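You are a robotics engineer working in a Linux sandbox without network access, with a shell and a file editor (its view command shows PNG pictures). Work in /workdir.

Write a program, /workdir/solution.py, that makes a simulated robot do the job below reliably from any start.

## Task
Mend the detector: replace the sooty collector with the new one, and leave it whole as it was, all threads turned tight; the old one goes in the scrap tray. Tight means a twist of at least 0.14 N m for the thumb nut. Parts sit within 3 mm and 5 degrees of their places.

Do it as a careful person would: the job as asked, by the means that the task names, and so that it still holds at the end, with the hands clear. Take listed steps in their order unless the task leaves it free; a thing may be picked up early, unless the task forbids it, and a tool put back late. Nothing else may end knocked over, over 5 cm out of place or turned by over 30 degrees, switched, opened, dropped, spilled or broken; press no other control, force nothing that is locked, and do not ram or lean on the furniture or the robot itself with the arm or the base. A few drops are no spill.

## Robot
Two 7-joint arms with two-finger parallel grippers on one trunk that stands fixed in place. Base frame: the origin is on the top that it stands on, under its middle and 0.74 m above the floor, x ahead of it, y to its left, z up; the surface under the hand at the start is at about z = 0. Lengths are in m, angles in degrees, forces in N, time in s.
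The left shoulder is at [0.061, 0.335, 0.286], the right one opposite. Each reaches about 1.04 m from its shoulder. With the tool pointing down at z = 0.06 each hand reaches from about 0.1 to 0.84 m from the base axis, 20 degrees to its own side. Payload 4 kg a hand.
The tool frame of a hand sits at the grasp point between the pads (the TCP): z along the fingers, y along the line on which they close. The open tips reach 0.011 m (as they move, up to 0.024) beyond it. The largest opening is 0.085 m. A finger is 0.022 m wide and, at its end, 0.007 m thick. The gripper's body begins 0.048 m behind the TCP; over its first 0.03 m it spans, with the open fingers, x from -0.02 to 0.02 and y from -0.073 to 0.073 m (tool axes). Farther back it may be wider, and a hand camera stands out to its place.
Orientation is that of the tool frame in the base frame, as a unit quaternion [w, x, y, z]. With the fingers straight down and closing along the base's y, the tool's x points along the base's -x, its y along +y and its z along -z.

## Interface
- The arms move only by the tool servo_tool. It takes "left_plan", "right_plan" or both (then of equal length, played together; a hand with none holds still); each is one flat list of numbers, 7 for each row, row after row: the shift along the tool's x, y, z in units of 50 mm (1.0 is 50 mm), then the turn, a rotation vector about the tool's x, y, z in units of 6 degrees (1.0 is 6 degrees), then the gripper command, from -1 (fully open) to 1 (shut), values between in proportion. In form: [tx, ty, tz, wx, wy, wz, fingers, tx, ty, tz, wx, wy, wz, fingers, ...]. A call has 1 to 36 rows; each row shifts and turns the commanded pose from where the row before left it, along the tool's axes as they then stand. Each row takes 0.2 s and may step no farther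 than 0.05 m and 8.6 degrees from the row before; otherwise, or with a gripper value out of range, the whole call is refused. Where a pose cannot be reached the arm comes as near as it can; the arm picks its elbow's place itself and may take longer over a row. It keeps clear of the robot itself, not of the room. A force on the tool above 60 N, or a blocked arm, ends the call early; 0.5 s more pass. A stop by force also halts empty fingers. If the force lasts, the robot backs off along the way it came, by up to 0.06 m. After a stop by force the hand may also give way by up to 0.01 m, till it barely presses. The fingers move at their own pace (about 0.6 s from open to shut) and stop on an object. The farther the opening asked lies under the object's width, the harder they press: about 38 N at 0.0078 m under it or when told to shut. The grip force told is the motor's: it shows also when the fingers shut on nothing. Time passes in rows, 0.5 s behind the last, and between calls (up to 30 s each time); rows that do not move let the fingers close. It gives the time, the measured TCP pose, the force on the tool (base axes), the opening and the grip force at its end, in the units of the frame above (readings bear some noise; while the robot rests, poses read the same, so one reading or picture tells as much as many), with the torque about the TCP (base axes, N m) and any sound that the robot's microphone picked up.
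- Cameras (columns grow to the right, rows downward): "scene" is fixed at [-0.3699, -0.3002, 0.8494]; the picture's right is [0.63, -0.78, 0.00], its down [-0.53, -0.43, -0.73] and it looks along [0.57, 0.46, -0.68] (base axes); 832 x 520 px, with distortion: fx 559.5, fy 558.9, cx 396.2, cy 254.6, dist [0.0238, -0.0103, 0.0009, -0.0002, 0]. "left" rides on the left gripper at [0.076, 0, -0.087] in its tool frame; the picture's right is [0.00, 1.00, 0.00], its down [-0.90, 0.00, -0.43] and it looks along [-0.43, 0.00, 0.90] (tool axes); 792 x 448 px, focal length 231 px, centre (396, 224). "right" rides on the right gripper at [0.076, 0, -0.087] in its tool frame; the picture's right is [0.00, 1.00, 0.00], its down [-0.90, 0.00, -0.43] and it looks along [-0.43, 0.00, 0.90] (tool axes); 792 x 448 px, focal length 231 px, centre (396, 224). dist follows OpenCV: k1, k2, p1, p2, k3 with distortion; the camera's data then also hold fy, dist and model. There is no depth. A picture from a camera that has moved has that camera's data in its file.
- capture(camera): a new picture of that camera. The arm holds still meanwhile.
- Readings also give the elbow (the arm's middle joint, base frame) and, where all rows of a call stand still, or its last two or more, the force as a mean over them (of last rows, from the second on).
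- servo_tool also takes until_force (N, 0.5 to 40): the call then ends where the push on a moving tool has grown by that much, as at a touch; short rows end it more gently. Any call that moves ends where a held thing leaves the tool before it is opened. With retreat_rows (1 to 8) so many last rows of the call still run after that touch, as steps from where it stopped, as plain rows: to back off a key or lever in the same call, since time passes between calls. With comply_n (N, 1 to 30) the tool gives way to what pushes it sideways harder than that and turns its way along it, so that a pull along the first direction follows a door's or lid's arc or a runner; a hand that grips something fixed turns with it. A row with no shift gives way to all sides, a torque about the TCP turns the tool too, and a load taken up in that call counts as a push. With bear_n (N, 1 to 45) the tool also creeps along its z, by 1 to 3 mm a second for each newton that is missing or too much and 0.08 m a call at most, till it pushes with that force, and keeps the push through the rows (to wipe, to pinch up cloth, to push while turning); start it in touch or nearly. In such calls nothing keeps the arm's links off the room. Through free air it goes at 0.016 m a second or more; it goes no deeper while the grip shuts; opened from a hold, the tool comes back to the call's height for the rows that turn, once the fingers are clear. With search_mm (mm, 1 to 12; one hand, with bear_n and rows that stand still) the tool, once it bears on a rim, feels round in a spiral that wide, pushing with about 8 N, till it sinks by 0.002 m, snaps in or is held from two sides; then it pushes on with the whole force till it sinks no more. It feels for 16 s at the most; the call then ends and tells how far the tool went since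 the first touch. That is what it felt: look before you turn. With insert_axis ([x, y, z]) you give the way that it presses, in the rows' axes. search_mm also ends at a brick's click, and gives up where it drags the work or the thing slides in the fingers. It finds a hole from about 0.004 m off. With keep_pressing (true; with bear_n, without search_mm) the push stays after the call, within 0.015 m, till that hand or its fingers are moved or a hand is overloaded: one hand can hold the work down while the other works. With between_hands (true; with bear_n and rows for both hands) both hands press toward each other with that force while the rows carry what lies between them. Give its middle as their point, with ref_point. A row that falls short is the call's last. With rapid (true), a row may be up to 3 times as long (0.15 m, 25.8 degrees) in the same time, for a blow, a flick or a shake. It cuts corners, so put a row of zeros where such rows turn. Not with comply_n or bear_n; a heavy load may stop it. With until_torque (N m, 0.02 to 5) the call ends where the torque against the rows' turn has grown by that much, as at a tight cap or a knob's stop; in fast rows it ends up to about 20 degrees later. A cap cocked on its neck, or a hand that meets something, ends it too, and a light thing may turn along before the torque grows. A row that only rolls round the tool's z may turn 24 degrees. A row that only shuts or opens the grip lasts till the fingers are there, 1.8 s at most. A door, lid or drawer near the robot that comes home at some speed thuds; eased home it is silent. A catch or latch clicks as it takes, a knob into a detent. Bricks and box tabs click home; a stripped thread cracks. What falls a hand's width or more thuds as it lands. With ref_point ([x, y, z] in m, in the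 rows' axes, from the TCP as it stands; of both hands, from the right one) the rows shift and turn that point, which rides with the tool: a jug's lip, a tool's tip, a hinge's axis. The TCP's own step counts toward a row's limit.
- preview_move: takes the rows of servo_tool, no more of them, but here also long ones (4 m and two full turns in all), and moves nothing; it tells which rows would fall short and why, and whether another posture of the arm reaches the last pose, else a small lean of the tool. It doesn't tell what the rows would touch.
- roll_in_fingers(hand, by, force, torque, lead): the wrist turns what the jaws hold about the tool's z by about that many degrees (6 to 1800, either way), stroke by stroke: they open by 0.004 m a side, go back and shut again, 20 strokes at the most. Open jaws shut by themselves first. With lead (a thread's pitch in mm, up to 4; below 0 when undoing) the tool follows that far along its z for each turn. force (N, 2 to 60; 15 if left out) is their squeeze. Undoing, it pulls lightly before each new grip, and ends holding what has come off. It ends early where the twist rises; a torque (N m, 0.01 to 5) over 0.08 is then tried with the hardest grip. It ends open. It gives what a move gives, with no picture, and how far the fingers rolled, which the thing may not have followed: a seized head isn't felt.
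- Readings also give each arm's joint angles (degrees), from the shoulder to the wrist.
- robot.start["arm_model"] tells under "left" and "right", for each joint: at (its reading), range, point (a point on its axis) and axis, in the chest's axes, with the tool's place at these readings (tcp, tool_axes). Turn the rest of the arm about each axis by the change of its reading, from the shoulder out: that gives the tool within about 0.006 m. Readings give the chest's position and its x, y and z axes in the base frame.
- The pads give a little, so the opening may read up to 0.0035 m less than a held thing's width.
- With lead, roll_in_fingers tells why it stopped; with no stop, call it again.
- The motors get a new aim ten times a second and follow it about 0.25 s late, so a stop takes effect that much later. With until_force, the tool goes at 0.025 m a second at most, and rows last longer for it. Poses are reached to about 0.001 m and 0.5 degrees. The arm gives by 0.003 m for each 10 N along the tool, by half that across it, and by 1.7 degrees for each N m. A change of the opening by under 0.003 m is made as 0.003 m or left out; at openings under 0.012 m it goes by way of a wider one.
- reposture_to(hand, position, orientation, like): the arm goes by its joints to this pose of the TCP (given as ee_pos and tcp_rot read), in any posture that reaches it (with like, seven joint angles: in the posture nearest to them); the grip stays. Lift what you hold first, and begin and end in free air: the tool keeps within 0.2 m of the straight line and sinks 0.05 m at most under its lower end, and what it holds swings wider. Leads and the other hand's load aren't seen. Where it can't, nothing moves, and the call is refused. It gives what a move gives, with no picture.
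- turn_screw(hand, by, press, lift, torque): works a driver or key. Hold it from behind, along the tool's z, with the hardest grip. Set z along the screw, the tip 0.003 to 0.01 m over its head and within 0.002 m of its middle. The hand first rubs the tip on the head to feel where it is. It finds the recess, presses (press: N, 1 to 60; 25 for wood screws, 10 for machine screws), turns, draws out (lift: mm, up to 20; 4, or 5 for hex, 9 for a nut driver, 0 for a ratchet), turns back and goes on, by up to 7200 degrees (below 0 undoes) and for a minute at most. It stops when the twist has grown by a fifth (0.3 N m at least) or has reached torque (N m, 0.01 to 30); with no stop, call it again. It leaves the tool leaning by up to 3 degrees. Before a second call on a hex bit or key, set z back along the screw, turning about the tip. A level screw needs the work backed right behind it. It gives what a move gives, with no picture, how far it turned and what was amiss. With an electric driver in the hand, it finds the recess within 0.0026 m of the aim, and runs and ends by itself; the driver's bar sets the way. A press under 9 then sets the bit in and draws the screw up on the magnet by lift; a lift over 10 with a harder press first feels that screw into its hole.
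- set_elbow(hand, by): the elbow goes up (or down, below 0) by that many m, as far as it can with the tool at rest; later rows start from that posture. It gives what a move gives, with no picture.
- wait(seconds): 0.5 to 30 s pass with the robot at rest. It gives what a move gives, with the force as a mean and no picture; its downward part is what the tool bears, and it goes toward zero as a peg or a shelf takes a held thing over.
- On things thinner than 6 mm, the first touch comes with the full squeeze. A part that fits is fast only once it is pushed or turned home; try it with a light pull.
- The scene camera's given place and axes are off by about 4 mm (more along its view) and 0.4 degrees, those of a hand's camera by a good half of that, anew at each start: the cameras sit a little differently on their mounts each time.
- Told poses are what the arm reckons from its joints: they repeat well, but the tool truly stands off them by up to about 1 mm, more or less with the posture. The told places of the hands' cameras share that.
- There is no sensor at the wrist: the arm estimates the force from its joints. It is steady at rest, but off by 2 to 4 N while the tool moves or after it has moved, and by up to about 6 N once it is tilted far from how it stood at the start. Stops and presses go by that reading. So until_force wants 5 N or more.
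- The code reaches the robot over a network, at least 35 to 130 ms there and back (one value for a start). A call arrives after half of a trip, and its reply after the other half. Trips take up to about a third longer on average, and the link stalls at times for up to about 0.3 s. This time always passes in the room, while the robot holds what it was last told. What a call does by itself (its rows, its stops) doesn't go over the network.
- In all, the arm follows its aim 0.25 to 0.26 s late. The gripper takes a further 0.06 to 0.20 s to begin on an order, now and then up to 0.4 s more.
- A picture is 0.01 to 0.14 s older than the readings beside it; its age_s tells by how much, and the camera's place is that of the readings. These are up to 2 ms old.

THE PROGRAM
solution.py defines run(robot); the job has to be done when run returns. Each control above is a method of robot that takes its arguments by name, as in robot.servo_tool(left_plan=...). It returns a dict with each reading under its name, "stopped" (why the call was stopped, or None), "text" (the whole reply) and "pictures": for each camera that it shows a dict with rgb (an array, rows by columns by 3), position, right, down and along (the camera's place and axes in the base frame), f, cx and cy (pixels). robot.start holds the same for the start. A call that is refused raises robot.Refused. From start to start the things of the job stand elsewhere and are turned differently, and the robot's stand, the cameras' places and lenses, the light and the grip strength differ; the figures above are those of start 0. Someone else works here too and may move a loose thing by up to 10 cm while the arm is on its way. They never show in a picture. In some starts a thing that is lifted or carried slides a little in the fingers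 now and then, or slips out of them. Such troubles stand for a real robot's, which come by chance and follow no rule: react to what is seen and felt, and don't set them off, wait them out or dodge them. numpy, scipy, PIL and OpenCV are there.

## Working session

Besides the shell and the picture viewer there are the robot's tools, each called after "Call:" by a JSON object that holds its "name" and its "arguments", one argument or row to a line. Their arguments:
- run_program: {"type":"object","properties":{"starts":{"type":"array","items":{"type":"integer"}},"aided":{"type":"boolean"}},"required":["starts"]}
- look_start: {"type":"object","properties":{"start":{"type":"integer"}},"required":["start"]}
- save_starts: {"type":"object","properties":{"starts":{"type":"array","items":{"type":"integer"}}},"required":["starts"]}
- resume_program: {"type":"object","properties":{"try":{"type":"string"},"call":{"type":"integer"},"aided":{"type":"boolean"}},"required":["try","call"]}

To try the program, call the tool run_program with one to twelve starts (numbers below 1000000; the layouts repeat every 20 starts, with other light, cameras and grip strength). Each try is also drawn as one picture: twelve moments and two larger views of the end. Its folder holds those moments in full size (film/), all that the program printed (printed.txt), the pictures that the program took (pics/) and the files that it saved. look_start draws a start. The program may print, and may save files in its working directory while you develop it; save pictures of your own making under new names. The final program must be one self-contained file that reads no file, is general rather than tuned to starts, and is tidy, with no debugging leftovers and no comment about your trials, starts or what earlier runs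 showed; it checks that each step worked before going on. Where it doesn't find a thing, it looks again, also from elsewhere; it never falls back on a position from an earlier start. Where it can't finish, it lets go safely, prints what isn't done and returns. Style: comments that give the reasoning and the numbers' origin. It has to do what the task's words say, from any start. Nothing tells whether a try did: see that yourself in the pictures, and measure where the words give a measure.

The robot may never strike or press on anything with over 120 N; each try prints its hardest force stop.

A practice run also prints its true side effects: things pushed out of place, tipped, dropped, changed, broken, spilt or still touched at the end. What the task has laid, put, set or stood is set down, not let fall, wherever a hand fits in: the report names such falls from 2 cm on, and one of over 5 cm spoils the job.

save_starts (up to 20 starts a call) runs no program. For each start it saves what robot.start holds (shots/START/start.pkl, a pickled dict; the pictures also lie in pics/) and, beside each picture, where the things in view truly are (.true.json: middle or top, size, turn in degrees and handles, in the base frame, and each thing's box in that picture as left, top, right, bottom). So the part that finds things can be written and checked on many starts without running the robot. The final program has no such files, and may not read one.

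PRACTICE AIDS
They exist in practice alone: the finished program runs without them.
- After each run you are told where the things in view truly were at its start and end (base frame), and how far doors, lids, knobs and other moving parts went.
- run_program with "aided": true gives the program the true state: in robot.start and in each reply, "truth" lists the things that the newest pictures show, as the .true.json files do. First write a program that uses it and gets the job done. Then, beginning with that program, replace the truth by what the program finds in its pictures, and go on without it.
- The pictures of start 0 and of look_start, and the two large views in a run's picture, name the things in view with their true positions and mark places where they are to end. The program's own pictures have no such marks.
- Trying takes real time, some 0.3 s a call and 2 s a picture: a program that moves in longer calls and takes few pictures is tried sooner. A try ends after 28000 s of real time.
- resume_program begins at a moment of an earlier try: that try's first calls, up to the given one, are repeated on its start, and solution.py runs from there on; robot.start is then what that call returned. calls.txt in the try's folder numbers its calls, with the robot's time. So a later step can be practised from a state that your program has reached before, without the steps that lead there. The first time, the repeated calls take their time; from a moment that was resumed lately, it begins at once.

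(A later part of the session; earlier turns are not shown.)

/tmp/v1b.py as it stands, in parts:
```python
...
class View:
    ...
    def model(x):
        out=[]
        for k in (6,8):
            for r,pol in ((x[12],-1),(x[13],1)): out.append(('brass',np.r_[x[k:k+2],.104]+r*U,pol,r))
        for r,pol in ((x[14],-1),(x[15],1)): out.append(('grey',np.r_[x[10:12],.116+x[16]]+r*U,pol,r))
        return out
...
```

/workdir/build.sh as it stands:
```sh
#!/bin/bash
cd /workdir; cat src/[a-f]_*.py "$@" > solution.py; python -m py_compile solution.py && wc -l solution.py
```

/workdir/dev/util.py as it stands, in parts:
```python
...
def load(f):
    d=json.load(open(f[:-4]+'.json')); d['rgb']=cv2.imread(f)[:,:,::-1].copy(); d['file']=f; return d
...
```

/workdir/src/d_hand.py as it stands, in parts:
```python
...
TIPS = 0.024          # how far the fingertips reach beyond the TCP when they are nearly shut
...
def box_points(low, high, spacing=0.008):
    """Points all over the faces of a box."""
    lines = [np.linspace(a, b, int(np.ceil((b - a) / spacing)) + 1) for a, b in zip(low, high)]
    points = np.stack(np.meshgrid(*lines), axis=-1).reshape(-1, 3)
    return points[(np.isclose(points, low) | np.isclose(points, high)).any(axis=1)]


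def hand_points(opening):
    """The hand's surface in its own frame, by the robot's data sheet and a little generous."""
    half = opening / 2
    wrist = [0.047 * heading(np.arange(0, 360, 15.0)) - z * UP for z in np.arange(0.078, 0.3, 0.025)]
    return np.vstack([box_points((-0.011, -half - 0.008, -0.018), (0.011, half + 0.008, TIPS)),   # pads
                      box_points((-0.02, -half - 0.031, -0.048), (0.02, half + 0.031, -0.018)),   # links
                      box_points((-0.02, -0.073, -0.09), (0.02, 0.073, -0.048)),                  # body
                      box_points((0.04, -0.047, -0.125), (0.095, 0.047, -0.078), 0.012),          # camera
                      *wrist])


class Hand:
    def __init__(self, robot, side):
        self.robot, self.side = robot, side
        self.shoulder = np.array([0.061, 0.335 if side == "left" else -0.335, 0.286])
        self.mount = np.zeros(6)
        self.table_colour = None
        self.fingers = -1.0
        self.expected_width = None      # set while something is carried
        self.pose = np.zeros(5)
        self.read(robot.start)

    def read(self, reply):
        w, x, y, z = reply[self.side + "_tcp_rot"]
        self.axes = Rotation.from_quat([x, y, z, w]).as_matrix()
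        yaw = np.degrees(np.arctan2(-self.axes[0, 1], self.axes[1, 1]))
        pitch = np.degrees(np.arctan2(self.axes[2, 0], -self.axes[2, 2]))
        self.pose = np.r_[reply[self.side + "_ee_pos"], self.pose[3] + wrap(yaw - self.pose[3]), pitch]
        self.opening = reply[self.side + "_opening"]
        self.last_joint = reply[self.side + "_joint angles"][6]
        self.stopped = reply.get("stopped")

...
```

```bash
cd /workdir && cat src/f_job.py dev/shim.py dev/util.py dev/mont.py
```

```text
# ------------------------------------------------------------------------------------------------
# The job.
# ------------------------------------------------------------------------------------------------

SURVEY = np.array([0.18, 0.0, 0.33, 0.0, 0.0])   # sees the table between the arms, from over the leaflet
HOVER = 0.05             # above a grasp: the tips clear the part, and the camera sees it from near
STROKE = 24.0            # degrees a row, the most for a plain roll
THREAD = 2200.0          # degrees from tight to off: a good six turns
TIGHT = 0.3              # N m; twice the 0.14 asked for, as the wrist's estimate errs by up to 0.15


@dataclass
class Load:
    """A part in the hand."""
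    part: Part
    foot: np.ndarray       # the middle of its foot in the hand's frame
    yaw: float             # its yaw less the hand's
    pitch: float           # the hand's pitch at which it stands upright

    def place(self, hand):
        return np.r_[hand.pose[:3] + hand.axes @ self.foot, hand.pose[3] + self.yaw]

    def pose(self, place, yaw):
        """The hand's pose that brings the foot to a place."""
        pose = np.r_[place[:3], yaw, self.pitch]
        pose[:3] -= orientation(pose) @ self.foot
        return pose

    def points(self):
        kind = self.part.kind
        half = PLATE_SIZE / 2 if kind is PLATE else np.full(2, kind.radius)
        box = box_points((*-half, 0.002), (*half, kind.height))
        return box @ turn("z", self.yaw * (kind is PLATE)).T @ orientation((0, 0, 0, 0, self.pitch)) + self.foot


class Job:
    def __init__(self, robot):
        self.robot = robot
        self.hand = self.bench = self.load = None
        self.done = []

    # -- Getting about -----------------------------------------------------------------------------

    def body(self, opening=None):
        points = hand_points(self.hand.opening if opening is None else opening)
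        return np.vstack([points, self.load.points()]) if self.load else points

    def clearance(self, *without):
        return self.bench.clearance((*without, *([self.load.part] if self.load else [])))

    def route(self, goal, clearance, beyond=()):
        """Corners of a way to the goal: up, level (if need be round by the front) and down again,
        no higher than it takes to pass everything by 0.01. None if there is none."""
        hand, points = self.hand, self.body()
        middle = (hand.pose + goal) / 2
        detours = [[]] + [[np.r_[x, middle[1:]]] for x in (0.2, 0.28) if x > middle[0] + 0.02]
        low = max(hand.pose[2], goal[2])
        asked = 0
        for z in np.arange(low, max(low, SURVEY[2]) + 0.04, 0.02):
            for detour in detours:
                corners = [raised(pose, z) for pose in (hand.pose, *detour, goal)]
                level = [p for a, b in zip(corners, corners[1:]) for p in between(a, b, 0.012, 8.0)]
                # Next to either end the way can't be roomier than that end is.
                ends = min(clearance.of(points, hand.pose), clearance.of(points, goal))
                if all(clearance.of(points, p) >= (0.01 if 1 < i < len(level) - 2 else min(ends, 0.01))
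                       for i, p in enumerate(level)):
                    if hand.can_follow([*corners, goal, *beyond]):
                        return [*corners, goal]
                    asked += 1
                    if asked == 4 or (asked == 1 and not hand.can_follow([raised(p, 0.33) for p in corners]
                                                                           + [goal, *beyond])):
                        return None
        return None

    def approach(self, poses, lift, opening, without=(), what="there"):
        """Go to `lift` above the best of these (cost, pose), and return that pose.

        Roomy poses come first: 0.015 of clearance outweighs any usual cost of theirs.
        """
        hand, points = self.hand, self.body(opening)
        near, way = self.clearance(*without), self.clearance()
        ranked = []
        for cost, pose in poses:
            if hand.may_reach(pose):
                margin = min(near.of(points, raised(pose, pose[2] + dz)) for dz in (0.002, lift))
                if margin:
                    strain = max(abs(hand.wrist_turn(pose)) - 110, 0)
                    ranked.append((cost + 0.015 / min(margin, 0.015) + abs(pose[3] - hand.pose[3]) / 400
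                                   + strain / 60, pose))
        for _, pose in sorted(ranked, key=lambda entry: entry[0])[:40]:
            corners = self.route(raised(pose, pose[2] + lift), way, [pose])
            if corners:
                hand.move(*[c for c, before in zip(corners, [hand.pose, *corners])
                            if np.abs(c - before).max() > 1e-6] or corners[-1:])
                return pose
        raise Failure(f"found no clear way to {what}")

    def yaws(self, along=None):
        """The yaws worth trying: all round, or those that put the hand's x along a line."""
        if along is None:
            return self.bench.yaw % 15 + np.arange(-285, 286, 15.0)
        return wrap(along, 180) + np.arange(-360, 361, 180.0)

    def look_from(self, point, z):
        """A picture with the fingers over a point, or as near to that as there is room."""
        poses = [(dz * 20 + abs(pitch) / 20, np.array([*point[:2], z + dz, yaw, pitch]))
                 for dz in (0, 0.05, 0.1) for pitch in (0, -15, 15) for yaw in self.yaws()[::2]]
        self.approach(poses, 0.0, None, what="a place to look from")
        return self.hand.look()

    # -- Finding things ----------------------------------------------------------------------------

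    def overview(self, side):
        """Look over the table with one hand; returns the picture and the plate's (point, yaw)."""
        hand = self.hand = Hand(self.robot, side)
        room = Patch((0.15, 0), 0.45, 0.003)
        for shift in ((0, 0), (0.1, 0), (0, 0.1), (0, -0.1)):
            goal = SURVEY + [*shift, 0, 0, 0]
            corners = [raised(hand.pose, max(hand.pose[2], SURVEY[2])), goal]
            if hand.can_follow(corners):
                hand.move(*corners)
                view = hand.look()
                # A whole plate scores about 0.6, as the nuts and the chimney cover the rest.
                blue = tinted(view, room, PLATE.seat + PLATE.height, "brass", -1)
                score, centre, yaw = find_rectangle(blue, room, PLATE_SIZE)
                if score > 0.45:
                    return view, centre, yaw
        raise Failure("could not find the detector")

    def survey(self):
        """Choose the arm, calibrate its camera on the detector and map the table."""
        start = self.robot.start
        side = min(("left", "right"), key=lambda s: abs(start[s + "_ee_pos"][1]))
        top, centre, yaw = self.overview(side)
        if apart(centre, self.hand.shoulder) < 0.32:
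            # An arm can't fold far enough to work next to its own foot.
            self.hand.move(raised(np.r_[start[side + "_ee_pos"], 0, 0], SURVEY[2]) * [1, 0, 1, 1, 1]
                           + [0, 1.4 * self.hand.shoulder[1], 0, 0, 0])
            top, centre, yaw = self.overview("left" if side == "right" else "right")
        hand, bench = self.hand, Bench(centre, yaw)
        self.bench = bench

        def seated(kind, name, point=centre):
            bench.parts.append(Part(kind, name, np.array([*point, kind.seat, yaw])))
            return bench.parts[-1]

        self.old, self.ring = seated(COLLECTOR, "sooty collector"), seated(RING, "insulator ring")
        self.chimney, self.plate = seated(CHIMNEY, "chimney"), seated(PLATE, "clamp plate")
        self.nuts = [seated(NUT, f"{which} thumb nut", centre + sign * STUD_OFFSET * heading(yaw)[:2])
                     for which, sign in (("first", -1), ("second", 1))]
        self.find_tray(top)
        bench.map_table([top])

        views = []
        for _ in range(2):
            # Four yaws over 225 degrees, about the middle of the wrist's range.
            ahead = np.array([*centre, 0.16, hand.pose[3], 0.0])
            middle = ahead[3] - hand.wrist_turn(ahead)
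            for turned in np.sign(ahead[3] - middle) * np.array([140.0, 65.0, -10.0, -85.0]):
                self.approach([(abs(d) / 20 + dz * 50, np.array([*centre, 0.16 + dz, middle + turned + d, 0]))
                               for d in (0, -20, 20, -40, 40) for dz in (0, 0.02, 0.04)], 0.0, None,
                              what="the detector")
                views.append(hand.look())
            places, agree = calibrate(views, centre, yaw)
            if agree > 0.55:
                break
        else:
            raise Failure("could not make out the nuts and the chimney")
        self.studs = [place[:2] for place in places[:2]]
        bench.centre = np.mean(self.studs, axis=0)
        bench.yaw = float(np.degrees(np.arctan2(*(self.studs[1] - self.studs[0])[::-1])))
        for part, point in zip([*self.nuts, self.chimney, self.plate, self.ring, self.old],
                               [*self.studs, places[2], *[bench.centre] * 3]):
            part.place = np.array([*point[:2], part.kind.seat, bench.yaw])

        self.find_tray(top)
        bench.map_table([top])
        self.new = Part(COLLECTOR, "new collector", np.zeros(4), seated=False)
        self.search(self.new, [top, *views])
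        bench.parts.append(self.new)
        bench.map_table([top])

    def find_tray(self, view=None):
        """Look for the red tray, first in the given picture, then from other places."""
        patch = Patch((0.15, 0), 0.45, 0.003)
        for point in (None, (0.2, 0), (0.18, -0.15), (0.18, 0.15)):
            if point:
                view = self.look_from(point, 0.28)
            # Whole it scores over 0.9, half hidden by the fingers about 0.7.
            score, centre, yaw = find_rectangle(tinted(view, patch, TRAY_RIM, "red", 1), patch, TRAY_SIZE)
            if score > 0.62:
                self.bench.tray = (centre, yaw)
                return
        raise Failure("could not find the scrap tray")

    def candidates(self, part, views):
        """Where on the table these pictures together best show the part: (score, place)."""
        patch = Patch((0.17, 0), 0.42, 0.0015)
        if part.kind is PLATE:
            patch = Patch((0.17, 0), 0.42, 0.003)
            score, point, yaw = find_rectangle(tinted(views[0], patch, PLATE.height, "brass", -1), patch, PLATE_SIZE)
            return [(score, np.array([*point, 0, yaw]))]
        # Squares let one clear sighting count for more than chance matches in several pictures.
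        score = sum(np.maximum(rim_score(view, part.kind, 0.0, patch), 0) ** 2 for view in views)
        taken = np.maximum(self.bench.known_heights((part,)), self.bench.unknown - 0.04) > 0.012
        score[self.bench.patch.lookup(taken, patch.xy)] = 0
        return [(value, np.array([*point, 0, 0])) for value, point in peaks(score, patch, 3)]

    def sight(self, part, view, within):
        """The part's place in a near picture, within that distance of where it was; else None."""
        kind, place = part.kind, part.place
        if kind is PLATE:
            patch = Patch(place, within + 0.09, 0.002)
            blue = tinted(view, patch, place[2] + kind.height, "brass", -1)
            score, point, yaw = find_rectangle(blue, patch, PLATE_SIZE)
            found = [(score + 0.2, (*point, place[2], place[3] + wrap(yaw - place[3], 180)))]
        else:
            patch = Patch(place, within + kind.radius + 0.004, 0.0008)
            score = rim_score(view, kind, place[2], patch)
            score[np.linalg.norm(patch.xy - place[:2], axis=-1) > within] = -1
            found = [(value, (*point, *place[2:])) for value, point in peaks(score, patch, 1)]
        for score, guess in found:
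            place, agree = fit([view], kind, guess)
            self.note("sight", part.name, score, agree, place)
            if score > SEEN_SCORE and agree > SEEN_EDGES and apart(place, part.place) < within + 0.002:
                return place
        return None

    def search(self, part, views=()):
        """Find a part that stands somewhere on the table."""
        for point in (None, (0.2, 0), (0.2, 0.16), (0.2, -0.16), (0.33, -0.16), (0.33, 0.16)):
            if point:
                views = [self.look_from(point, 0.26)]
            for score, place in self.candidates(part, views) if views else ():
                self.note("candidate", part.name, score, place)
                part.place, part.seated = place, False
                if score > 2:       # clear in three pictures or more
                    return
                if score > 0.3:
                    place = self.sight(part, self.look_from(place, 0.13), 0.012)
                    if place is not None:
                        part.place = place
                        return
        raise Failure(f"could not find the {part.name}")

    # -- Taking and setting down -------------------------------------------------------------------

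    def gap(self, kind):
        """The opening to come down with: 0.009 a side is ample for a part seen from near."""
        return kind.width + 0.018

    def reach_for(self, part, pitches=(0, -12, 12, -24, 24, -35, 35), yaws=None):
        """Bring the open fingers down around a part. Returns the pose."""
        hand, kind = self.hand, part.kind
        hand.set_opening(self.gap(kind))
        for _ in range(5):
            along = part.place[3] if kind is PLATE else None
            stack = [p for p in self.bench.parts if p.seated and part.seated]
            poses = [(abs(pitch) / 10, np.array([*part.place[:2], part.place[2] + kind.grip, yaw, pitch]))
                     for pitch in (pitches if kind.height > 0.03 else (0,))
                     for yaw in (self.yaws(along) if yaws is None else yaws)]
            pose = self.approach(poses, HOVER, self.gap(kind), (part, *stack), f"the {part.name}")
            above = hand.look()
            place = self.sight(part, above, 0.02)
            if place is None:
                self.search(part, [above])
                continue
            moved, part.place = apart(place, part.place), place
            if moved > 0.006 or (kind is PLATE and abs(wrap(place[3] - pose[3], 180)) > 6):
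                continue
            pose[:2] = place[:2]
            if kind is PLATE:
                pose[3] += wrap(place[3] - pose[3], 180)
            hand.move(raised(pose, pose[2] + HOVER - 0.012))
            if not hand.feel(pose[2], force=10, step=0.005, over=pose):
                # One more look, as it may have been moved meanwhile; the two give its height too.
                beside = hand.look()
                if self.sight(part, beside, 0.003) is not None:
                    part.place, _ = fit([above, beside], kind, place, foot_doubt=0.002)
                    self.note("two views", part.name, part.place, hand.pose)
                    return pose
            hand.move(raised(pose, pose[2] + HOVER))
< truncated lines 284-368 >
...  load = Load(self.old, orientation((0, 0, 0, 0, pitch)).T @ (-COLLECTOR.grip * UP), 0.0, pitch)
            good = [pose for _, pose in self.tray_poses(load)
                    if self.hand.may_reach(pose) and clearance.of(points, raised(pose, pose[2] + 0.01)) >= 0.007]
            if len(good) >= 6:
                return pitch
        raise Failure("the scrap tray is out of reach")

    def carry(self, part, deliver, **grasp):
        """Take a part and hand it to `deliver`; if it slips away, find it and start again."""
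        for _ in range(5):
            try:
                if not self.load:
                    self.reach_for(part, **grasp)
                    self.grip(part)
                self.lift_off()
                deliver()
                return
            except Slipped:
                print(f"The {part.name} slipped; looking for it.")
                self.load = None
        raise Failure(f"the {part.name} keeps slipping")

    # -- Fitting -----------------------------------------------------------------------------------

    def fit_on(self, point, entry, yaws=None):
        """Lower the load onto its seat over a point; `entry` is the height where it first engages."""
        hand, load, bench = self.hand, self.load, self.bench
        part, kind = load.part, load.part.kind
        seat = np.array([*point[:2], kind.seat])
        if yaws is None:
            yaws = self.yaws(bench.yaw - load.yaw if kind is PLATE else None)
        stack = [p for p in bench.parts if p.seated]
        lift = entry - kind.seat + 0.012
        yaw = self.approach([(0, load.pose(at_height(seat, entry + 0.004), yaw)) for yaw in yaws], 0.012,
                            self.gap(kind), stack, "the detector")[3]
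        for attempt in range(4):
            self.check_load(hand.look())
            if kind is PLATE:
                yaw += wrap(bench.yaw - load.yaw - yaw, 180)
            pose = load.pose(seat, yaw)
            # The joints stick by up to 1 mm, so the aim is corrected twice on the way down.
            for height in (0.007, 0.003):
                hand.move(raised(pose, pose[2] + entry - kind.seat + height))
                self.note("aim", (hand.pose - pose) * [1e3, 1e3, 1e3, 1, 1])
            hand.feel(pose[2] - 0.005, step=0.0025, over=pose)
            self.note("down", part.name, (hand.pose - pose) * [1e3, 1e3, 1e3, 1, 1])
            for _ in range(2):
                if hand.pose[2] - pose[2] > 0.002:
                    hand.play([hand.row()] * 2, bear_n=8, search_mm=4, insert_axis=list(hand.axes.T @ -UP))
                    self.note("spiral", (hand.pose - pose) * [1e3, 1e3, 1e3, 1, 1])
            if hand.pose[2] - pose[2] <= 0.002:
                return
            hand.move(raised(pose, pose[2] + lift), step=0.01)
        raise Failure(f"the {part.name} does not go onto its seat")

    def stack(self, part, point, entry):
        """Put a part from the table onto the detector and see that it sits there."""

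        def deliver():
            self.fit_on(point, entry)
            self.let_go()

        self.carry(part, deliver)
        part.place, part.seated = np.array([*point[:2], part.kind.seat, self.bench.yaw]), True
        # The camera looks in at a slant, so a part that rides high shows as shifted by half as much.
        place = self.sight(part, self.hand.look(), 0.003)
        if place is None:
            raise Failure(f"the {part.name} does not sit on its seat")
        part.place = place

    # -- The thumb nuts ----------------------------------------------------------------------------

    def sweep(self, point):
        """The widest range of yaws (low, high), up to 192 degrees, through which the hand can turn a nut."""
        hand, points = self.hand, hand_points(self.gap(NUT))
        clearance = self.clearance(*[p for p in self.bench.parts if p.seated])
        pose = np.array([*point[:2], NUT.seat + NUT.grip, hand.pose[3], 0.0])
        middle = pose[3] - hand.wrist_turn(pose)
        for span in (192.0, 144.0, 96.0, 48.0):
            for shift in (0, -24, 24, -48, 48, -72, 72, -96, 96):
                poses = [np.r_[pose[:3], middle + shift + d, 0] for d in np.arange(-span / 2, span / 2 + 1, STROKE)]
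                if all(hand.may_reach(p) and clearance.of(points, p) >= 0.004 for p in poses):
                    way = [raised(hand.pose, 0.25), raised(poses[0], 0.25), poses[0], poses[-1]]
                    if hand.can_follow(way):
                        return poses[0][3], poses[-1][3]
        raise Failure("there is no room to turn a thumb nut")

    def stroke(self, degrees, rate=STROKE, back=True, **options):
        """Grip, roll the wrist (above 0 tightens), and with `back` open and roll back again.
        Returns how far the shut fingers turned. The pads are long enough for the nut's whole travel,
        and the arm gives by the half millimetre of one stroke, so the height stays."""
        hand, count = self.hand, int(np.ceil(abs(degrees) / rate))
        start = hand.pose[3]
        hand.expected_width, hand.fingers = None, SHUT
        rows = [hand.row()] + [hand.row(degrees=(0, 0, degrees / count))] * count
        if back:
            count = int(np.ceil(abs(degrees) / STROKE))
            hand.fingers = 1 - 2 * (NUT.width + 0.009) / 0.085
            rows += [hand.row()] + [hand.row(degrees=(0, 0, -degrees / count))] * count
        hand.pose[3] -= degrees / 2         # so that the next reading is unwrapped within the stroke
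        if hand.play(rows, **options) and hand.opening < NUT.width + 0.003:
            hand.fingers = SHUT
            return start - hand.pose[3]
        return degrees

    def unscrew(self, nut):
        """Turn a nut off its stud; ends holding it."""
        hand = self.hand
        low, high = self.sweep(nut.place)
        pose = self.reach_for(nut, yaws=[low])
        hand.move(pose)
        turned = 0.0
        while turned < 2 * THREAD:
            turned -= self.stroke(low - high)
            if hand.stopped:
                raise Failure(f"the {nut.name} would not turn: {hand.stopped}")
            if turned >= THREAD:
                # Off its thread it rests on the stud's plain tip, 0.006 above its seat.
                nut.place[2] = NUT.seat + 0.006
                self.grip(nut)
                if not hand.feel(pose[2] + 0.008, force=8, step=0.002):
                    self.note("off", turned)
                    return
                self.load = None
                hand.set_opening(self.gap(NUT))
                hand.move(pose)
        raise Failure(f"the {nut.name} does not come off")

    def tighten(self, nut, pose, span):
        """With the fingers around a nut at `pose`, turn it till the twist twice rises to TIGHT."""
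        hand, turned = self.hand, 0.0
        while turned < 1.6 * THREAD:
            turned += self.stroke(span, until_torque=TIGHT)
            if hand.stopped:
                self.note("torque", turned, hand.pose, hand.opening)
                hand.set_opening(self.gap(NUT))
                hand.move(pose)
                turned += self.stroke(min(span, 90), rate=5, back=False, until_torque=TIGHT)
                self.note("slow", turned, hand.stopped, hand.pose, hand.opening)
                tight = hand.stopped
                hand.set_opening(self.gap(NUT))
                if tight:
                    hand.move(raised(hand.pose, pose[2] + HOVER))
                    return turned
                hand.move(pose)
        raise Failure(f"the {nut.name} does not come tight")

    def screw_on(self, nut, stud):
        hand = self.hand
        low, high = self.sweep(stud)

        def deliver():
            self.load.part.kind = STARTED_NUT
            self.fit_on(stud, 0.099, [high])
            self.load.part.kind = NUT

        self.carry(nut, deliver)
        self.load = None
        nut.place, nut.seated = np.array([*stud, NUT.seat, 0.0]), True
        self.stroke(high - low)
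        pose = np.array([*stud, NUT.seat + NUT.grip, high, 0.0])
        hand.move(pose)
        self.tighten(nut, pose, high - low)

    def retighten(self, nut):
        low, high = self.sweep(nut.place)
        self.tighten(nut, self.reach_for(nut, yaws=[high]), high - low)

    # -- From start to end -------------------------------------------------------------------------

    def note(self, *what):
        pass

    def steps(self):
        def off(nut):
            self.unscrew(nut)
            self.carry(nut, self.park)

        return [
            ("finding the parts", self.survey),
            ("taking off the first nut", lambda: off(self.nuts[0])),
            ("taking off the second nut", lambda: off(self.nuts[1])),
            ("taking off the clamp plate", lambda: self.carry(self.plate, self.park)),
            ("taking off the chimney", lambda: self.carry(self.chimney, self.park)),
            ("taking off the insulator ring", lambda: self.carry(self.ring, self.park)),
            ("scrapping the sooty collector",
             lambda: self.carry(self.old, self.scrap, pitches=[self.pitch_for_tray()])),
            ("fitting the new collector", lambda: self.stack(self.new, self.bench.centre, 0.056)),
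            ("fitting the insulator ring", lambda: self.stack(self.ring, self.new.place, 0.092)),
            ("fitting the chimney", lambda: self.stack(self.chimney, self.ring.place, 0.092)),
            ("fitting the clamp plate", lambda: self.stack(self.plate, self.bench.centre, 0.116)),
            ("screwing on the first nut", lambda: self.screw_on(self.nuts[0], self.studs[0])),
            ("screwing on the second nut", lambda: self.screw_on(self.nuts[1], self.studs[1])),
            ("tightening the first nut again", lambda: self.retighten(self.nuts[0])),
        ]

    def withdraw(self):
        self.hand.move(raised(self.hand.pose, 0.3))


SEEN_SCORE, SEEN_EDGES = 0.5, 0.35
STARTED_NUT = Kind("thumb nut", 0.014, 0.011, 0.0216, 0.0265, 0.096, "brass", NUT.rims)


def run(robot):
    job = Job(robot)
    steps = job.steps()
    for number, (name, step) in enumerate(steps):
        try:
            job.note("STEP", name)
            step()
        except (Failure, robot.Refused) as reason:
            print(f"Stopped while {name}: {reason}.")
            print("Not done:", "; ".join(later for later, _ in steps[number:]) + ".")
            break
    else:
        print("The collector is replaced and both nuts are tight.")
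    job.withdraw()


# ---- development shim ----
import time as _time, traceback as _tb
_LOG=open('log.txt','w'); _STATE={}
def _fmt(x):
    if isinstance(x,np.ndarray): return '['+' '.join(f'{v:.4f}' if abs(v)<1 and abs(x).max()<400 and len(x)<6 and abs(x[:2]).max()<0.6 else f'{v:.1f}' for v in x.ravel())+']'
    if isinstance(x,float): return f'{x:.2f}'
    return str(x)[:90]
def _log(*a): _LOG.write(f"{_STATE.get('n',0)} t={_STATE.get('t',0):.0f} "+' '.join(_fmt(x) for x in a)+'\n'); _LOG.flush()
def _truth(name=None):
    out=[]
    for t in _STATE.get('truth',[]):
        if t['name'] in('leaflet','scrap tray'): continue
        if name is None or t['name'].split()[-1] in name: out.append(f"{t['name'][:5]}{t['centre']}y{t.get('yaw')}t{t.get('tilt')}")
    return ' '.join(out)
def _note(self,*a):
    _log(*a)
    if a[0]=='STEP': _LOG.write('      T '+_truth()+'\n')
    elif a[0] in('in hand','two views','set down','down'): _LOG.write('      T '+_truth(a[1])+'\n')
    elif a[0] in('torque','slow','off'): _LOG.write('      T '+_truth('nut')+'\n')
Job.note=_note
class _Robot:
    def __init__(s,r): s._r=r; s.start=r.start; s.Refused=r.Refused
    def __getattr__(s,k):
        f=getattr(s._r,k)
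        def g(**kw):
            _STATE['n']=_STATE.get('n',0)+1
            o=f(**kw)
            if 'time_s' in o: _STATE['t']=o['time_s']
            if o.get('truth'): _STATE['truth']=o['truth']
            extra=[l[:200] for l in o['text'].split('\n') if l and not l.startswith(('left_','right_','chest','time','joints allow'))]
            if k=='preview_move':
                if 'fall short' in o['text']: _log('   preview',o['text'][:90].replace('\n',' '),o['text'][90:180].replace('\n',' '))
            elif k!='capture' and extra and not (len(extra)==1 and 'the force on the tool changed' in extra[0]): _LOG.write(f"{_STATE['n']}    reply {extra}\n")
            return o
        return g
_run=run
def run(robot):
    try: _run(_Robot(robot))
    except Exception: _LOG.write(_tb.format_exc()); print(_tb.format_exc()[-700:])
    _LOG.write('END T '+_truth()+'\n'); _LOG.close()
import glob,json,os,re,cv2,numpy as np
def load(f):
    d=json.load(open(f[:-4]+'.json')); d['rgb']=cv2.imread(f)[:,:,::-1].copy(); d['file']=f; return d
def pics(run,hand=True):
    fs=sorted(glob.glob(f'/workdir/runs/{run}/pics/*.png'),key=lambda f:int(os.path.basename(f).split('_')[0]))
    return [load(f) for f in fs if 'scene' not in f and not os.path.basename(f).startswith('000')]
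DET={s:(0.138,0.135) for s in range(20)}
DET.update({1:(0.038,0.135),15:(0.038,0.135),5:(0.138,0.085),13:(0.138,0.085),10:(0.138,0.185),16:(0.138,0.185),19:(0.062,-0.135)})
NEW=dict(enumerate([(.115,.047),(.115,.117),(.182,-.018),(.258,-.018),(.281,.146),(.056,-.145),(.091,-.031),(.017,.235),(.231,.239),(.145,.011),(.045,-.105),(.271,.095),(.066,.241),(.084,.199),(.174,.26),(.162,.089),(.158,-.009),(.261,.187),(.087,.068),(.148,.03)]))
LEAF={0:(0.392,0.1,-102),1:(0.309,0.256,-93),2:(0.337,0.163,-86),3:(0.377,0.252,-93),4:(0.441,0.111,-96),5:(0.456,0.03,-100),6:(0.304,0.086,-86),7:(0.372,0.019,-84),8:(0.442,0.056,-105),9:(0.45,0.164,-81),10:(0.42,0.073,-87),11:(0.455,0.137,-94),12:(0.464,0.118,-101),13:(0.446,0.186,-84),14:(0.343,0.192,-91),15:(0.346,0.171,-107),16:(0.359,0.214,-101),17:(0.456,0.194,-104),18:(0.426,0.1,-84),19:(-0.239,-0.089,93)}
def grid(ims,cols,out='/tmp/a.png'):
    ims=list(ims)
    while len(ims)%cols: ims.append(ims[0]*0)
    cv2.imwrite(out,np.vstack([np.hstack(ims[i:i+cols]) for i in range(0,len(ims),cols)]))
import sys,glob,cv2,numpy as np,os
# usage: mont.py run [cols] [first] [last] [crop x0,y0,x1,y1] [scale]
run=sys.argv[1]; cols=int(sys.argv[2]) if len(sys.argv)>2 else 2
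fs=sorted(f for f in glob.glob(f'/workdir/runs/{run}*/pics/*.png') if 'scene' not in f and not os.path.basename(f).startswith('000'))
if len(sys.argv)>4: fs=[f for f in fs if int(sys.argv[3])<=int(os.path.basename(f).split('_')[0])<=int(sys.argv[4])]
ims=[]
for f in fs:
    im=cv2.imread(f)
    if len(sys.argv)>5 and sys.argv[5]!='-':
        b=list(map(int,sys.argv[5].split(','))); im=im[b[1]:b[3],b[0]:b[2]]
    if len(sys.argv)>6: s=float(sys.argv[6]); im=cv2.resize(im,None,fx=s,fy=s,interpolation=cv2.INTER_CUBIC if s>1 else cv2.INTER_AREA)
    im=im.copy(); cv2.putText(im,os.path.basename(f)[:-4],(3,14),0,0.5,(0,255,255),1); ims.append(im)
while len(ims)%cols: ims.append(ims[0]*0)
cv2.imwrite('/tmp/a.png',np.vstack([np.hstack(ims[i:i+cols]) for i in range(0,len(ims),cols)]))
print(len(fs))
```

```bash
cd /workdir && sed -n 280,372p src/f_job.py
```

```text
                    part.place, _ = fit([above, beside], kind, place, foot_doubt=0.002)
                    self.note("two views", part.name, part.place, hand.pose)
                    return pose
            hand.move(raised(pose, pose[2] + HOVER))
        raise Failure(f"could not get the fingers around the {part.name}")

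    def grip(self, part):
        hand = self.hand
        hand.set_opening(None)
        if abs(hand.opening - part.kind.width) > 0.0025:
            hand.set_opening(self.gap(part.kind))
            hand.move(raised(hand.pose, hand.pose[2] + HOVER))
            raise Slipped
        foot = hand.axes.T @ (part.place[:3] - hand.pose[:3])
        foot[1] = 0.0       # the jaws centre it
        self.load = Load(part, foot, 90.0 * round((part.place[3] - hand.pose[3]) / 90), hand.pose[4])
        hand.expected_width = part.kind.width

    def check_load(self, view):
        """Measure where the part sits in the fingers now."""
        hand, load = self.hand, self.load
        kind, believed = load.part.kind, load.place(hand)
        place = self.sight(Part(kind, load.part.name, believed), view, 0.008)
        self.note("in hand", load.part.name, None if place is None else (place - believed) * [1e3, 1e3, 1e3, 1])
        if place is not None:
            load.foot = hand.axes.T @ (place[:3] - hand.pose[:3])
            load.yaw = place[3] - hand.pose[3]
        return place is not None

    def lift_off(self):
        """Draw the part straight up till it is clear of what it stood on."""
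        hand, part = self.hand, self.load.part
        beneath = self.bench.known_heights((part,))[self.bench.distance(part.place) < 0.01].max()
        rise = max(beneath, part.place[2]) - part.place[2] + 0.012
        if hand.feel(hand.pose[2] + rise, force=20, step=0.005):
            raise Failure(f"the {part.name} is stuck")
        part.seated = False

    def let_go(self):
        hand, load = self.hand, self.load
        load.part.place = load.place(hand)
        hand.set_opening(self.gap(load.part.kind))
        self.load = None
        hand.move(raised(hand.pose, hand.pose[2] + HOVER), step=0.02)

    def set_down(self, pose):
        """Lower the load from above a pose till it stands, and let go."""
        self.hand.move(raised(pose, pose[2] + 0.012))
        touched = self.hand.feel(pose[2] - 0.012, step=0.0025, over=pose)
        self.note("set down", self.load.part.name, touched, self.load.place(self.hand))
        self.let_go()

    def park(self):
        """Stand the load on a free piece of table."""
        load, bench = self.load, self.bench
        kind = load.part.kind
        for _ in range(4):
            spots = [(cost, point) for cost, point in bench.free_spots(kind, (load.part,))
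                     if 0.27 < apart(point, self.hand.shoulder) < 0.6 and np.hypot(*point) > 0.14][:25]
            poses = [(10 * cost, load.pose((*point, 0.0), yaw)) for cost, point in spots for yaw in self.yaws()[::2]]
            pose = self.approach(poses, 0.04, self.gap(kind), what="a free place on the table")
            view = self.hand.look()
            self.check_load(view)
            self.set_down(load.pose(at_height(load.place(self.hand), 0.0), pose[3]))
            return

    def scrap(self):
        """Stand the load in the tray."""
        load, bench = self.load, self.bench
        for _ in range(4):
            before = bench.tray[0]
            pose = self.approach(self.tray_poses(load), 0.07, self.gap(load.part.kind), what="the scrap tray")
            self.find_tray(self.hand.look())
            if apart(bench.tray[0], before) < 0.01:
                self.set_down(pose)
                return
        raise Failure("the scrap tray keeps moving")

    def tray_poses(self, load):
        centre, yaw = self.bench.tray
        spots = [(x, y) for x in (-0.025, 0, 0.025) for y in (-0.012, 0, 0.012)]
        return [(20 * np.hypot(*spot), load.pose((*(centre + turn("z", yaw)[:2, :2] @ spot), TRAY_FLOOR), turned))
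                for spot in spots for turned in self.yaws()[::2]]

    def pitch_for_tray(self):
        """The least lean of the fingers on the old collector at which the arm can reach the tray."""
        clearance, points = self.clearance(), hand_points(self.gap(COLLECTOR))
        for pitch in (0, -12, 12, -24, 24, -35, 35):
            load = Load(self.old, orientation((0, 0, 0, 0, pitch)).T @ (-COLLECTOR.grip * UP), 0.0, pitch)
            good = [pose for _, pose in self.tray_poses(load)
                    if self.hand.may_reach(pose) and clearance.of(points, raised(pose, pose[2] + 0.01)) >= 0.007]
            if len(good) >= 6:
                return pitch
```

```bash
cd /workdir && ls runs | tail -30; ls shots; cat runs/017*19*/log.txt; python - <<'E'
import pickle
d=pickle.load(open('shots/19/start.pkl','rb'))
print({k:v for k,v in d.items() if k not in('pictures','text','truth')})
E
```

```text
003_start0
004_start0
004_start1
005_start0
006_start0
007_start0
008_start0
009_start0
010_start0
011_start0
012_start0
013_start0
014_start0
015_start0
016_start1
016_start10
016_start18
016_start19
016_start2
016_start3
016_start4
016_start5
016_start6
016_start7
016_start8
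016_start9
017_start0
017_start1
017_start19
017_start5
0
1
10
11
12
13
14
15
16
17
18
19
2
3
4
5
6
7
8
9
0 t=0 STEP finding the parts
      T 
2    reply ["left joints allow a turn about the tool's z of: [60.0, -290.0]"]
5    reply ["left joints allow a turn about the tool's z of: [150.0, -240.0]"]
8    reply ["left joints allow a turn about the tool's z of: [80.0, -320.0]"]
11    reply ["left joints allow a turn about the tool's z of: [0.0, -360.0]"]
13 t=14    preview left hand would fall short: row 2, 3, 4, 5, 6 (row 2: joint 6, 7 at its end (1 is at the s houlder); short by 0.001 m and 15.0 degrees; another posture of the arm reaches the last p
14 t=14    preview left hand would fall short: row 3, 4, 5, 6, 7, 8, 9, 10 (row 3: joint 6, 7 at its end (1 i s at the shoulder); short by 0.01 m and 0.0 degrees; another posture of the arm reaches th
15 t=14    preview left hand would fall short: row 2, 3, 4, 5, 6 (row 2: joint 6, 7 at its end (1 is at the s houlder); short by 0.001 m and 16.0 degrees; another posture of the arm reaches the last p
16 t=14    preview left hand would fall short: row 3, 4, 5, 6, 7, 8, 9 (row 3: joint 6, 7 at its end (1 is at  the shoulder); short by 0.01 m and 0.0 degrees; another posture of the arm reaches the la
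17 t=14    preview left hand would fall short: row 2, 3, 4, 5, 6 (row 2: joint 6, 7 at its end (1 is at the s houlder); short by 0.001 m and 22.0 degrees; another posture of the arm reaches the last p
18 t=14    preview left hand would fall short: row 3, 4, 5, 6, 7, 8, 9, 10 (row 3: joint 6, 7 at its end (1 i s at the shoulder); short by 0.01 m and 0.0 degrees; another posture of the arm reaches th
19 t=14    preview left hand would fall short: row 2, 3, 4, 5 (row 2: joint 6, 7 at its end (1 is at the shou lder); short by 0.002 m and 18.0 degrees; another posture of the arm reaches the last pose
20 t=14    preview left hand would fall short: row 3, 4, 5, 6, 7, 8, 9 (row 3: joint 6, 7 at its end (1 is at  the shoulder); short by 0.01 m and 0.0 degrees; another posture of the arm reaches the la
21 t=14    preview left hand would fall short: row 2, 3, 4, 5, 6 (row 2: joint 6, 7 at its end (1 is at the s houlder); short by 0.001 m and 16.0 degrees; another posture of the arm reaches the last p
22 t=14    preview left hand would fall short: row 3, 4, 5, 6, 7, 8, 9 (row 3: joint 6, 7 at its end (1 is at  the shoulder); short by 0.01 m and 0.0 degrees; another posture of the arm reaches the la
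23 t=14    preview left hand would fall short: row 2, 3, 4, 5, 6 (row 2: joint 6, 7 at its end (1 is at the s houlder); short by 0.001 m and 23.0 degrees; another posture of the arm reaches the last p
24 t=14    preview left hand would fall short: row 3, 4, 5, 6, 7, 8, 9 (row 3: joint 6, 7 at its end (1 is at  the shoulder); short by 0.01 m and 0.0 degrees; another posture of the arm reaches the la
25 t=14    preview left hand would fall short: row 2, 3, 4, 5, 6, 7 (row 2: joint 6, 7 at its end (1 is at th e shoulder); short by 0.001 m and 19.0 degrees; another posture of the arm reaches the las
26 t=14    preview left hand would fall short: row 3, 4, 5, 6, 7, 8, 9, 10, 11 (row 3: joint 6, 7 at its end  (1 is at the shoulder); short by 0.01 m and 0.0 degrees; another posture of the arm reache
27 t=14    preview left hand would fall short: row 2, 3, 4, 5 (row 2: joint 6, 7 at its end (1 is at the shou lder); short by 0.001 m and 19.0 degrees; another posture of the arm reaches the last pose
28 t=14    preview left hand would fall short: row 3, 4, 5, 6, 7, 8 (row 3: joint 6, 7 at its end (1 is at th e shoulder); short by 0.01 m and 0.0 degrees; another posture of the arm reaches the last 
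29 t=14    preview left hand would fall short: row 2, 3, 4 (row 2: joint 6, 7 at its end (1 is at the shoulde r); short by 0.001 m and 25.0 degrees; another posture of the arm reaches the last pose)
30 t=14    preview left hand would fall short: row 3, 4, 5, 6, 7, 8 (row 3: joint 6, 7 at its end (1 is at th e shoulder); short by 0.01 m and 0.0 degrees; another posture of the arm reaches the last 
31 t=14    preview left hand would fall short: row 2, 3, 4, 5, 6 (row 2: joint 6, 7 at its end (1 is at the s houlder); short by 0.001 m and 24.0 degrees; another posture of the arm reaches the last p
32 t=14    preview left hand would fall short: row 3, 4, 5, 6, 7, 8, 9 (row 3: joint 6, 7 at its end (1 is at  the shoulder); short by 0.01 m and 0.0 degrees; another posture of the arm reaches the la
33 t=14    preview left hand would fall short: row 2, 3, 4, 5, 6, 7 (row 2: joint 6, 7 at its end (1 is at th e shoulder); short by 0.001 m and 19.0 degrees; another posture of the arm reaches the las
34 t=14    preview left hand would fall short: row 3, 4, 5, 6, 7, 8, 9, 10 (row 3: joint 6, 7 at its end (1 i s at the shoulder); short by 0.01 m and 0.0 degrees; another posture of the arm reaches th
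35 t=14    preview left hand would fall short: row 2, 3, 4, 5 (row 2: joint 6, 7 at its end (1 is at the shou lder); short by 0.001 m and 19.0 degrees; another posture of the arm reaches the last pose
36 t=14    preview left hand would fall short: row 3, 4, 5, 6, 7, 8 (row 3: joint 6, 7 at its end (1 is at th e shoulder); short by 0.01 m and 0.0 degrees; another posture of the arm reaches the last 
37 t=14    preview left hand would fall short: row 2, 3, 4 (row 2: joint 6, 7 at its end (1 is at the shoulde r); short by 0.001 m and 26.0 degrees; another posture of the arm reaches the last pose)
38 t=14    preview left hand would fall short: row 3, 4, 5, 6, 7 (row 3: joint 6, 7 at its end (1 is at the s houlder); short by 0.01 m and 0.0 degrees; another posture of the arm reaches the last pos
39 t=14    preview left hand would fall short: row 2, 3, 4, 5, 6, 7 (row 2: joint 6, 7 at its end (1 is at th e shoulder); short by 0.001 m and 20.0 degrees; another posture of the arm reaches the las
40 t=14    preview left hand would fall short: row 3, 4, 5, 6, 7, 8, 9, 10 (row 3: joint 6, 7 at its end (1 i s at the shoulder); short by 0.01 m and 0.0 degrees; another posture of the arm reaches th
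41 t=14    preview left hand would fall short: row 2, 3, 4 (row 2: joint 6, 7 at its end (1 is at the shoulde r); short by 0.001 m and 26.0 degrees; another posture of the arm reaches the last pose)
42 t=14    preview left hand would fall short: row 3, 4, 5, 6, 7 (row 3: joint 6, 7 at its end (1 is at the s houlder); short by 0.01 m and 0.0 degrees; another posture of the arm reaches the last pos
43    reply ["left joints allow a turn about the tool's z of: [0.0, -360.0]"]
END T new c[0.148, 0.03, 0.022]y59.0t0 detec[0.062, -0.135, 0.083]y90.0t0 clamp[0.062, -0.135, 0.085]y90.0t0 thumb[0.062, -0.185, 0.097]y90.0t0 thumb[0.062, -0.085, 0.097]y90.0t0 sooty[0.062, -0.135, 0.07]y90.0t0
{'stopped': None, 'time_s': 0.0, 'left_ee_pos': [0.4551, -0.0647, 0.4011], 'left_tcp_rot': [0.0, 0.0, 1.0, 0.0], 'left_ft_force': [0.0, 0.0, 0.0], 'left_moment': [0.0, 0.0, 0.0], 'left_opening': 0.0851, 'left_grip_force': 0.2, 'left_joint angles': [46.2, 37.7, 4.2, 35.2, -2.7, 107.1, 136.4], 'left_elbow': [0.2419, 0.148, 0.6179], 'right_ee_pos': [0.3868, -0.4929, 0.3888], 'right_tcp_rot': [0.0, 0.0, 1.0, 0.0], 'right_ft_force': [0.0, 0.0, 0.0], 'right_moment': [0.0, 0.0, 0.0], 'right_opening': 0.0851, 'right_grip_force': 0.1, 'right_joint angles': [1.8, 7.1, 33.4, 84.8, -3.9, 89.3, -148.5], 'right_elbow': [0.1151, -0.335, 0.7031], 'chest position': [0.0, -0.0, 0.2859], 'chest axes': [[1.0, -0.0002, 0.0], [0.0002, 1.0, 0.0], [0.0, 0.0, 1.0]], 'arm_model': {'left': {'at': [46.17, 37.73, 4.19, 35.22, -2.69, 107.12, 136.36], 'range': [[-175.0, 175.0], [-126.0, 126.0], [-175.0, 175.0], [2.0, 145.0], [-175.0, 175.0], [-117.0, 117.0], [-175.0, 175.0]], 'point': [[0.06, 0.33, -0.1283], [0.0639, 0.3337, 0.0], [0.1576, 0.2453, 0.1664], [0.2425, 0.1477, 0.3325], [0.3823, 0.0055, 0.3935], [0.4554, -0.0645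, 0.4247], [0.4552, -0.0646, 0.2572]], 'axis': [[0.0, 0.0, -1.0], [0.7214, 0.6925, 0.0], [0.4238, -0.4415, 0.7909], [0.6795, 0.7323, 0.0447], [0.6916, -0.6597, 0.2941], [0.6902, 0.7236, -0.0002], [-0.0004, 0.0001, -1.0]], 'slides': [False, False, False, False, False, False, False], 'tcp': [0.4552, -0.0646, 0.1152], 'tool_axes': [[-1.0, 0.0002, 0.0004], [0.0002, 1.0, 0.0001], [-0.0004, 0.0001, -1.0]]}, 'right': {'at': [1.81, 7.05, 33.4, 84.85, -3.87, 89.26, -148.55], 'range': [[-175.0, 175.0], [-126.0, 126.0], [-175.0, 175.0], [2.0, 145.0], [-175.0, 175.0], [-117.0, 117.0], [-175.0, 175.0]], 'point': [[0.06, -0.33, -0.1283], [0.0602, -0.3354, 0.0], [0.0862, -0.3409, 0.2088], [0.1153, -0.3347, 0.4172], [0.2964, -0.438, 0.4141], [0.3869, -0.4931, 0.4127], [0.387, -0.4929, 0.2452]], 'axis': [[0.0, 0.0, 1.0], [-0.0315, 0.9995, 0.0], [-0.1227, -0.0039, -0.9924], [0.5197, 0.8517, -0.0676], [-0.8531, 0.5216, 0.0129], [0.5216, 0.8532, -0.0001], [0.0001, 0.0, 1.0]], 'slides': [False, False, False, False, False, False, False], 'tcp': [0.387, -0.4929, 0.1032], 'tool_axes': [[-1.0, -0.0002, 0.0001], [-0.0002, 1.0, 0.0], [-0.0001, 0.0, -1.0]]}}}
```

```bash
cd /workdir && python - <<'E'
import re
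p='src/d_hand.py'; s=open(p).read()
s=s.replace('''    return np.vstack([box_points((-0.011, -half - 0.008, -0.018), (0.011, half + 0.008, TIPS)),   # pads
                      box_points((-0.02, -half - 0.031, -0.048), (0.02, half + 0.031, -0.018)),   # links
''','''    pad = box_points((-0.011, half, -0.018), (0.011, half + 0.008, TIPS))
    return np.vstack([pad, pad * [1, -1, 1],
                      box_points((-0.02, -half - 0.031, -0.048), (0.02, half + 0.031, -0.018)),   # links
''')
s=s.replace('''        self.mount = np.zeros(6)
        self.table_colour = None
''','''        model = robot.start["arm_model"][side]
        # The arms mirror each other: the last joint counts with the yaw on one, against it on the other.
        self.joint_sense = -np.sign(np.dot(model["axis"][6], model["tool_axes"][2]))
        self.mount = np.zeros(6)
        self.table_colour = None
''')
s=s.replace('''self.last_joint = reply[self.side + "_joint angles"][6]''','''self.last_joint = self.joint_sense * reply[self.side + "_joint angles"][6]''')
open(p,'w').write(s)
E
python - <<'E'
import pickle,numpy as np
for s in range(20):
    d=pickle.load(open(f'/workdir/shots/{s}/start.pkl','rb'))
    side=min(('left','right'),key=lambda k:abs(d[k+'_ee_pos'][1]))
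    m=d['arm_model'][side]
    print(s,side,d[side+'_ee_pos'],d[side+'_joint angles'],-np.sign(np.dot(m['axis'][6],m['tool_axes'][2])))
E
./build.sh dev/shim.py
```

```text
0 right [0.374, 0.0408, 0.2975] [49.4, 24.9, -0.4, 76.2, 0.1, 78.9, 130.3] 1.0
1 right [0.3758, 0.0148, 0.3097] [48.3, 22.1, 1.5, 78.2, -0.6, 79.7, 133.1] 1.0
2 right [0.3758, 0.0138, 0.3365] [48.2, 21.4, 1.5, 74.3, -0.6, 84.3, 133.2] 1.0
3 right [0.4592, 0.0259, 0.3606] [37.6, 32.1, -8.3, 53.3, 4.3, 94.8, 135.7] 1.0
4 right [0.3761, 0.0123, 0.367] [46.8, 21.0, -0.3, 69.4, 0.0, 89.5, 132.8] 1.0
5 right [0.4572, -0.0504, 0.3714] [28.2, 24.6, -11.7, 63.8, 4.8, 92.0, 141.3] 1.0
6 right [0.3768, 0.0014, 0.3441] [46.6, 20.2, 0.7, 74.8, -0.2, 85.0, 134.0] 1.0
7 right [0.3728, 0.0506, 0.3203] [50.3, 25.4, -0.3, 71.1, 0.1, 83.5, 129.5] 1.0
8 right [0.3737, 0.0389, 0.3255] [49.0, 24.1, -0.6, 72.3, 0.2, 83.5, 130.2] 1.0
9 right [0.4571, 0.047, 0.3624] [41.2, 34.2, -5.0, 49.0, 2.8, 96.8, 135.1] 1.0
10 right [0.3753, 0.0241, 0.2709] [47.1, 24.3, -1.6, 82.2, 0.7, 73.6, 131.3] 1.0
11 right [0.3733, 0.0477, 0.2712] [50.2, 26.4, 0.1, 78.8, 0.0, 74.9, 129.9] 1.0
12 right [0.3753, 0.0254, 0.307] [49.3, 23.2, 1.7, 77.0, -0.6, 79.8, 132.3] 1.0
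13 right [0.3747, -0.0327, 0.3018] [39.9, 17.9, -4.5, 86.0, 1.4, 76.2, 135.4] 1.0
14 right [0.3717, 0.0591, 0.2714] [51.2, 27.4, 0.0, 77.0, 0.0, 75.5, 128.8] 1.0
15 right [0.3696, 0.0696, 0.3931] [51.9, 27.4, -0.2, 54.7, 0.1, 97.8, 128.0] 1.0
16 right [0.3761, 0.002, 0.3076] [45.6, 20.9, -1.0, 80.4, 0.4, 78.6, 133.4] 1.0
17 right [0.3718, 0.0547, 0.3547] [54.4, 25.4, 6.2, 65.0, -2.7, 89.8, 131.3] 1.0
18 right [0.3753, 0.0283, 0.2714] [47.6, 24.6, -1.4, 81.5, 0.6, 73.8, 131.0] 1.0
19 left [0.4551, -0.0647, 0.4011] [46.2, 37.7, 4.2, 35.2, -2.7, 107.1, 136.4] -1.0
1179 solution.py
```

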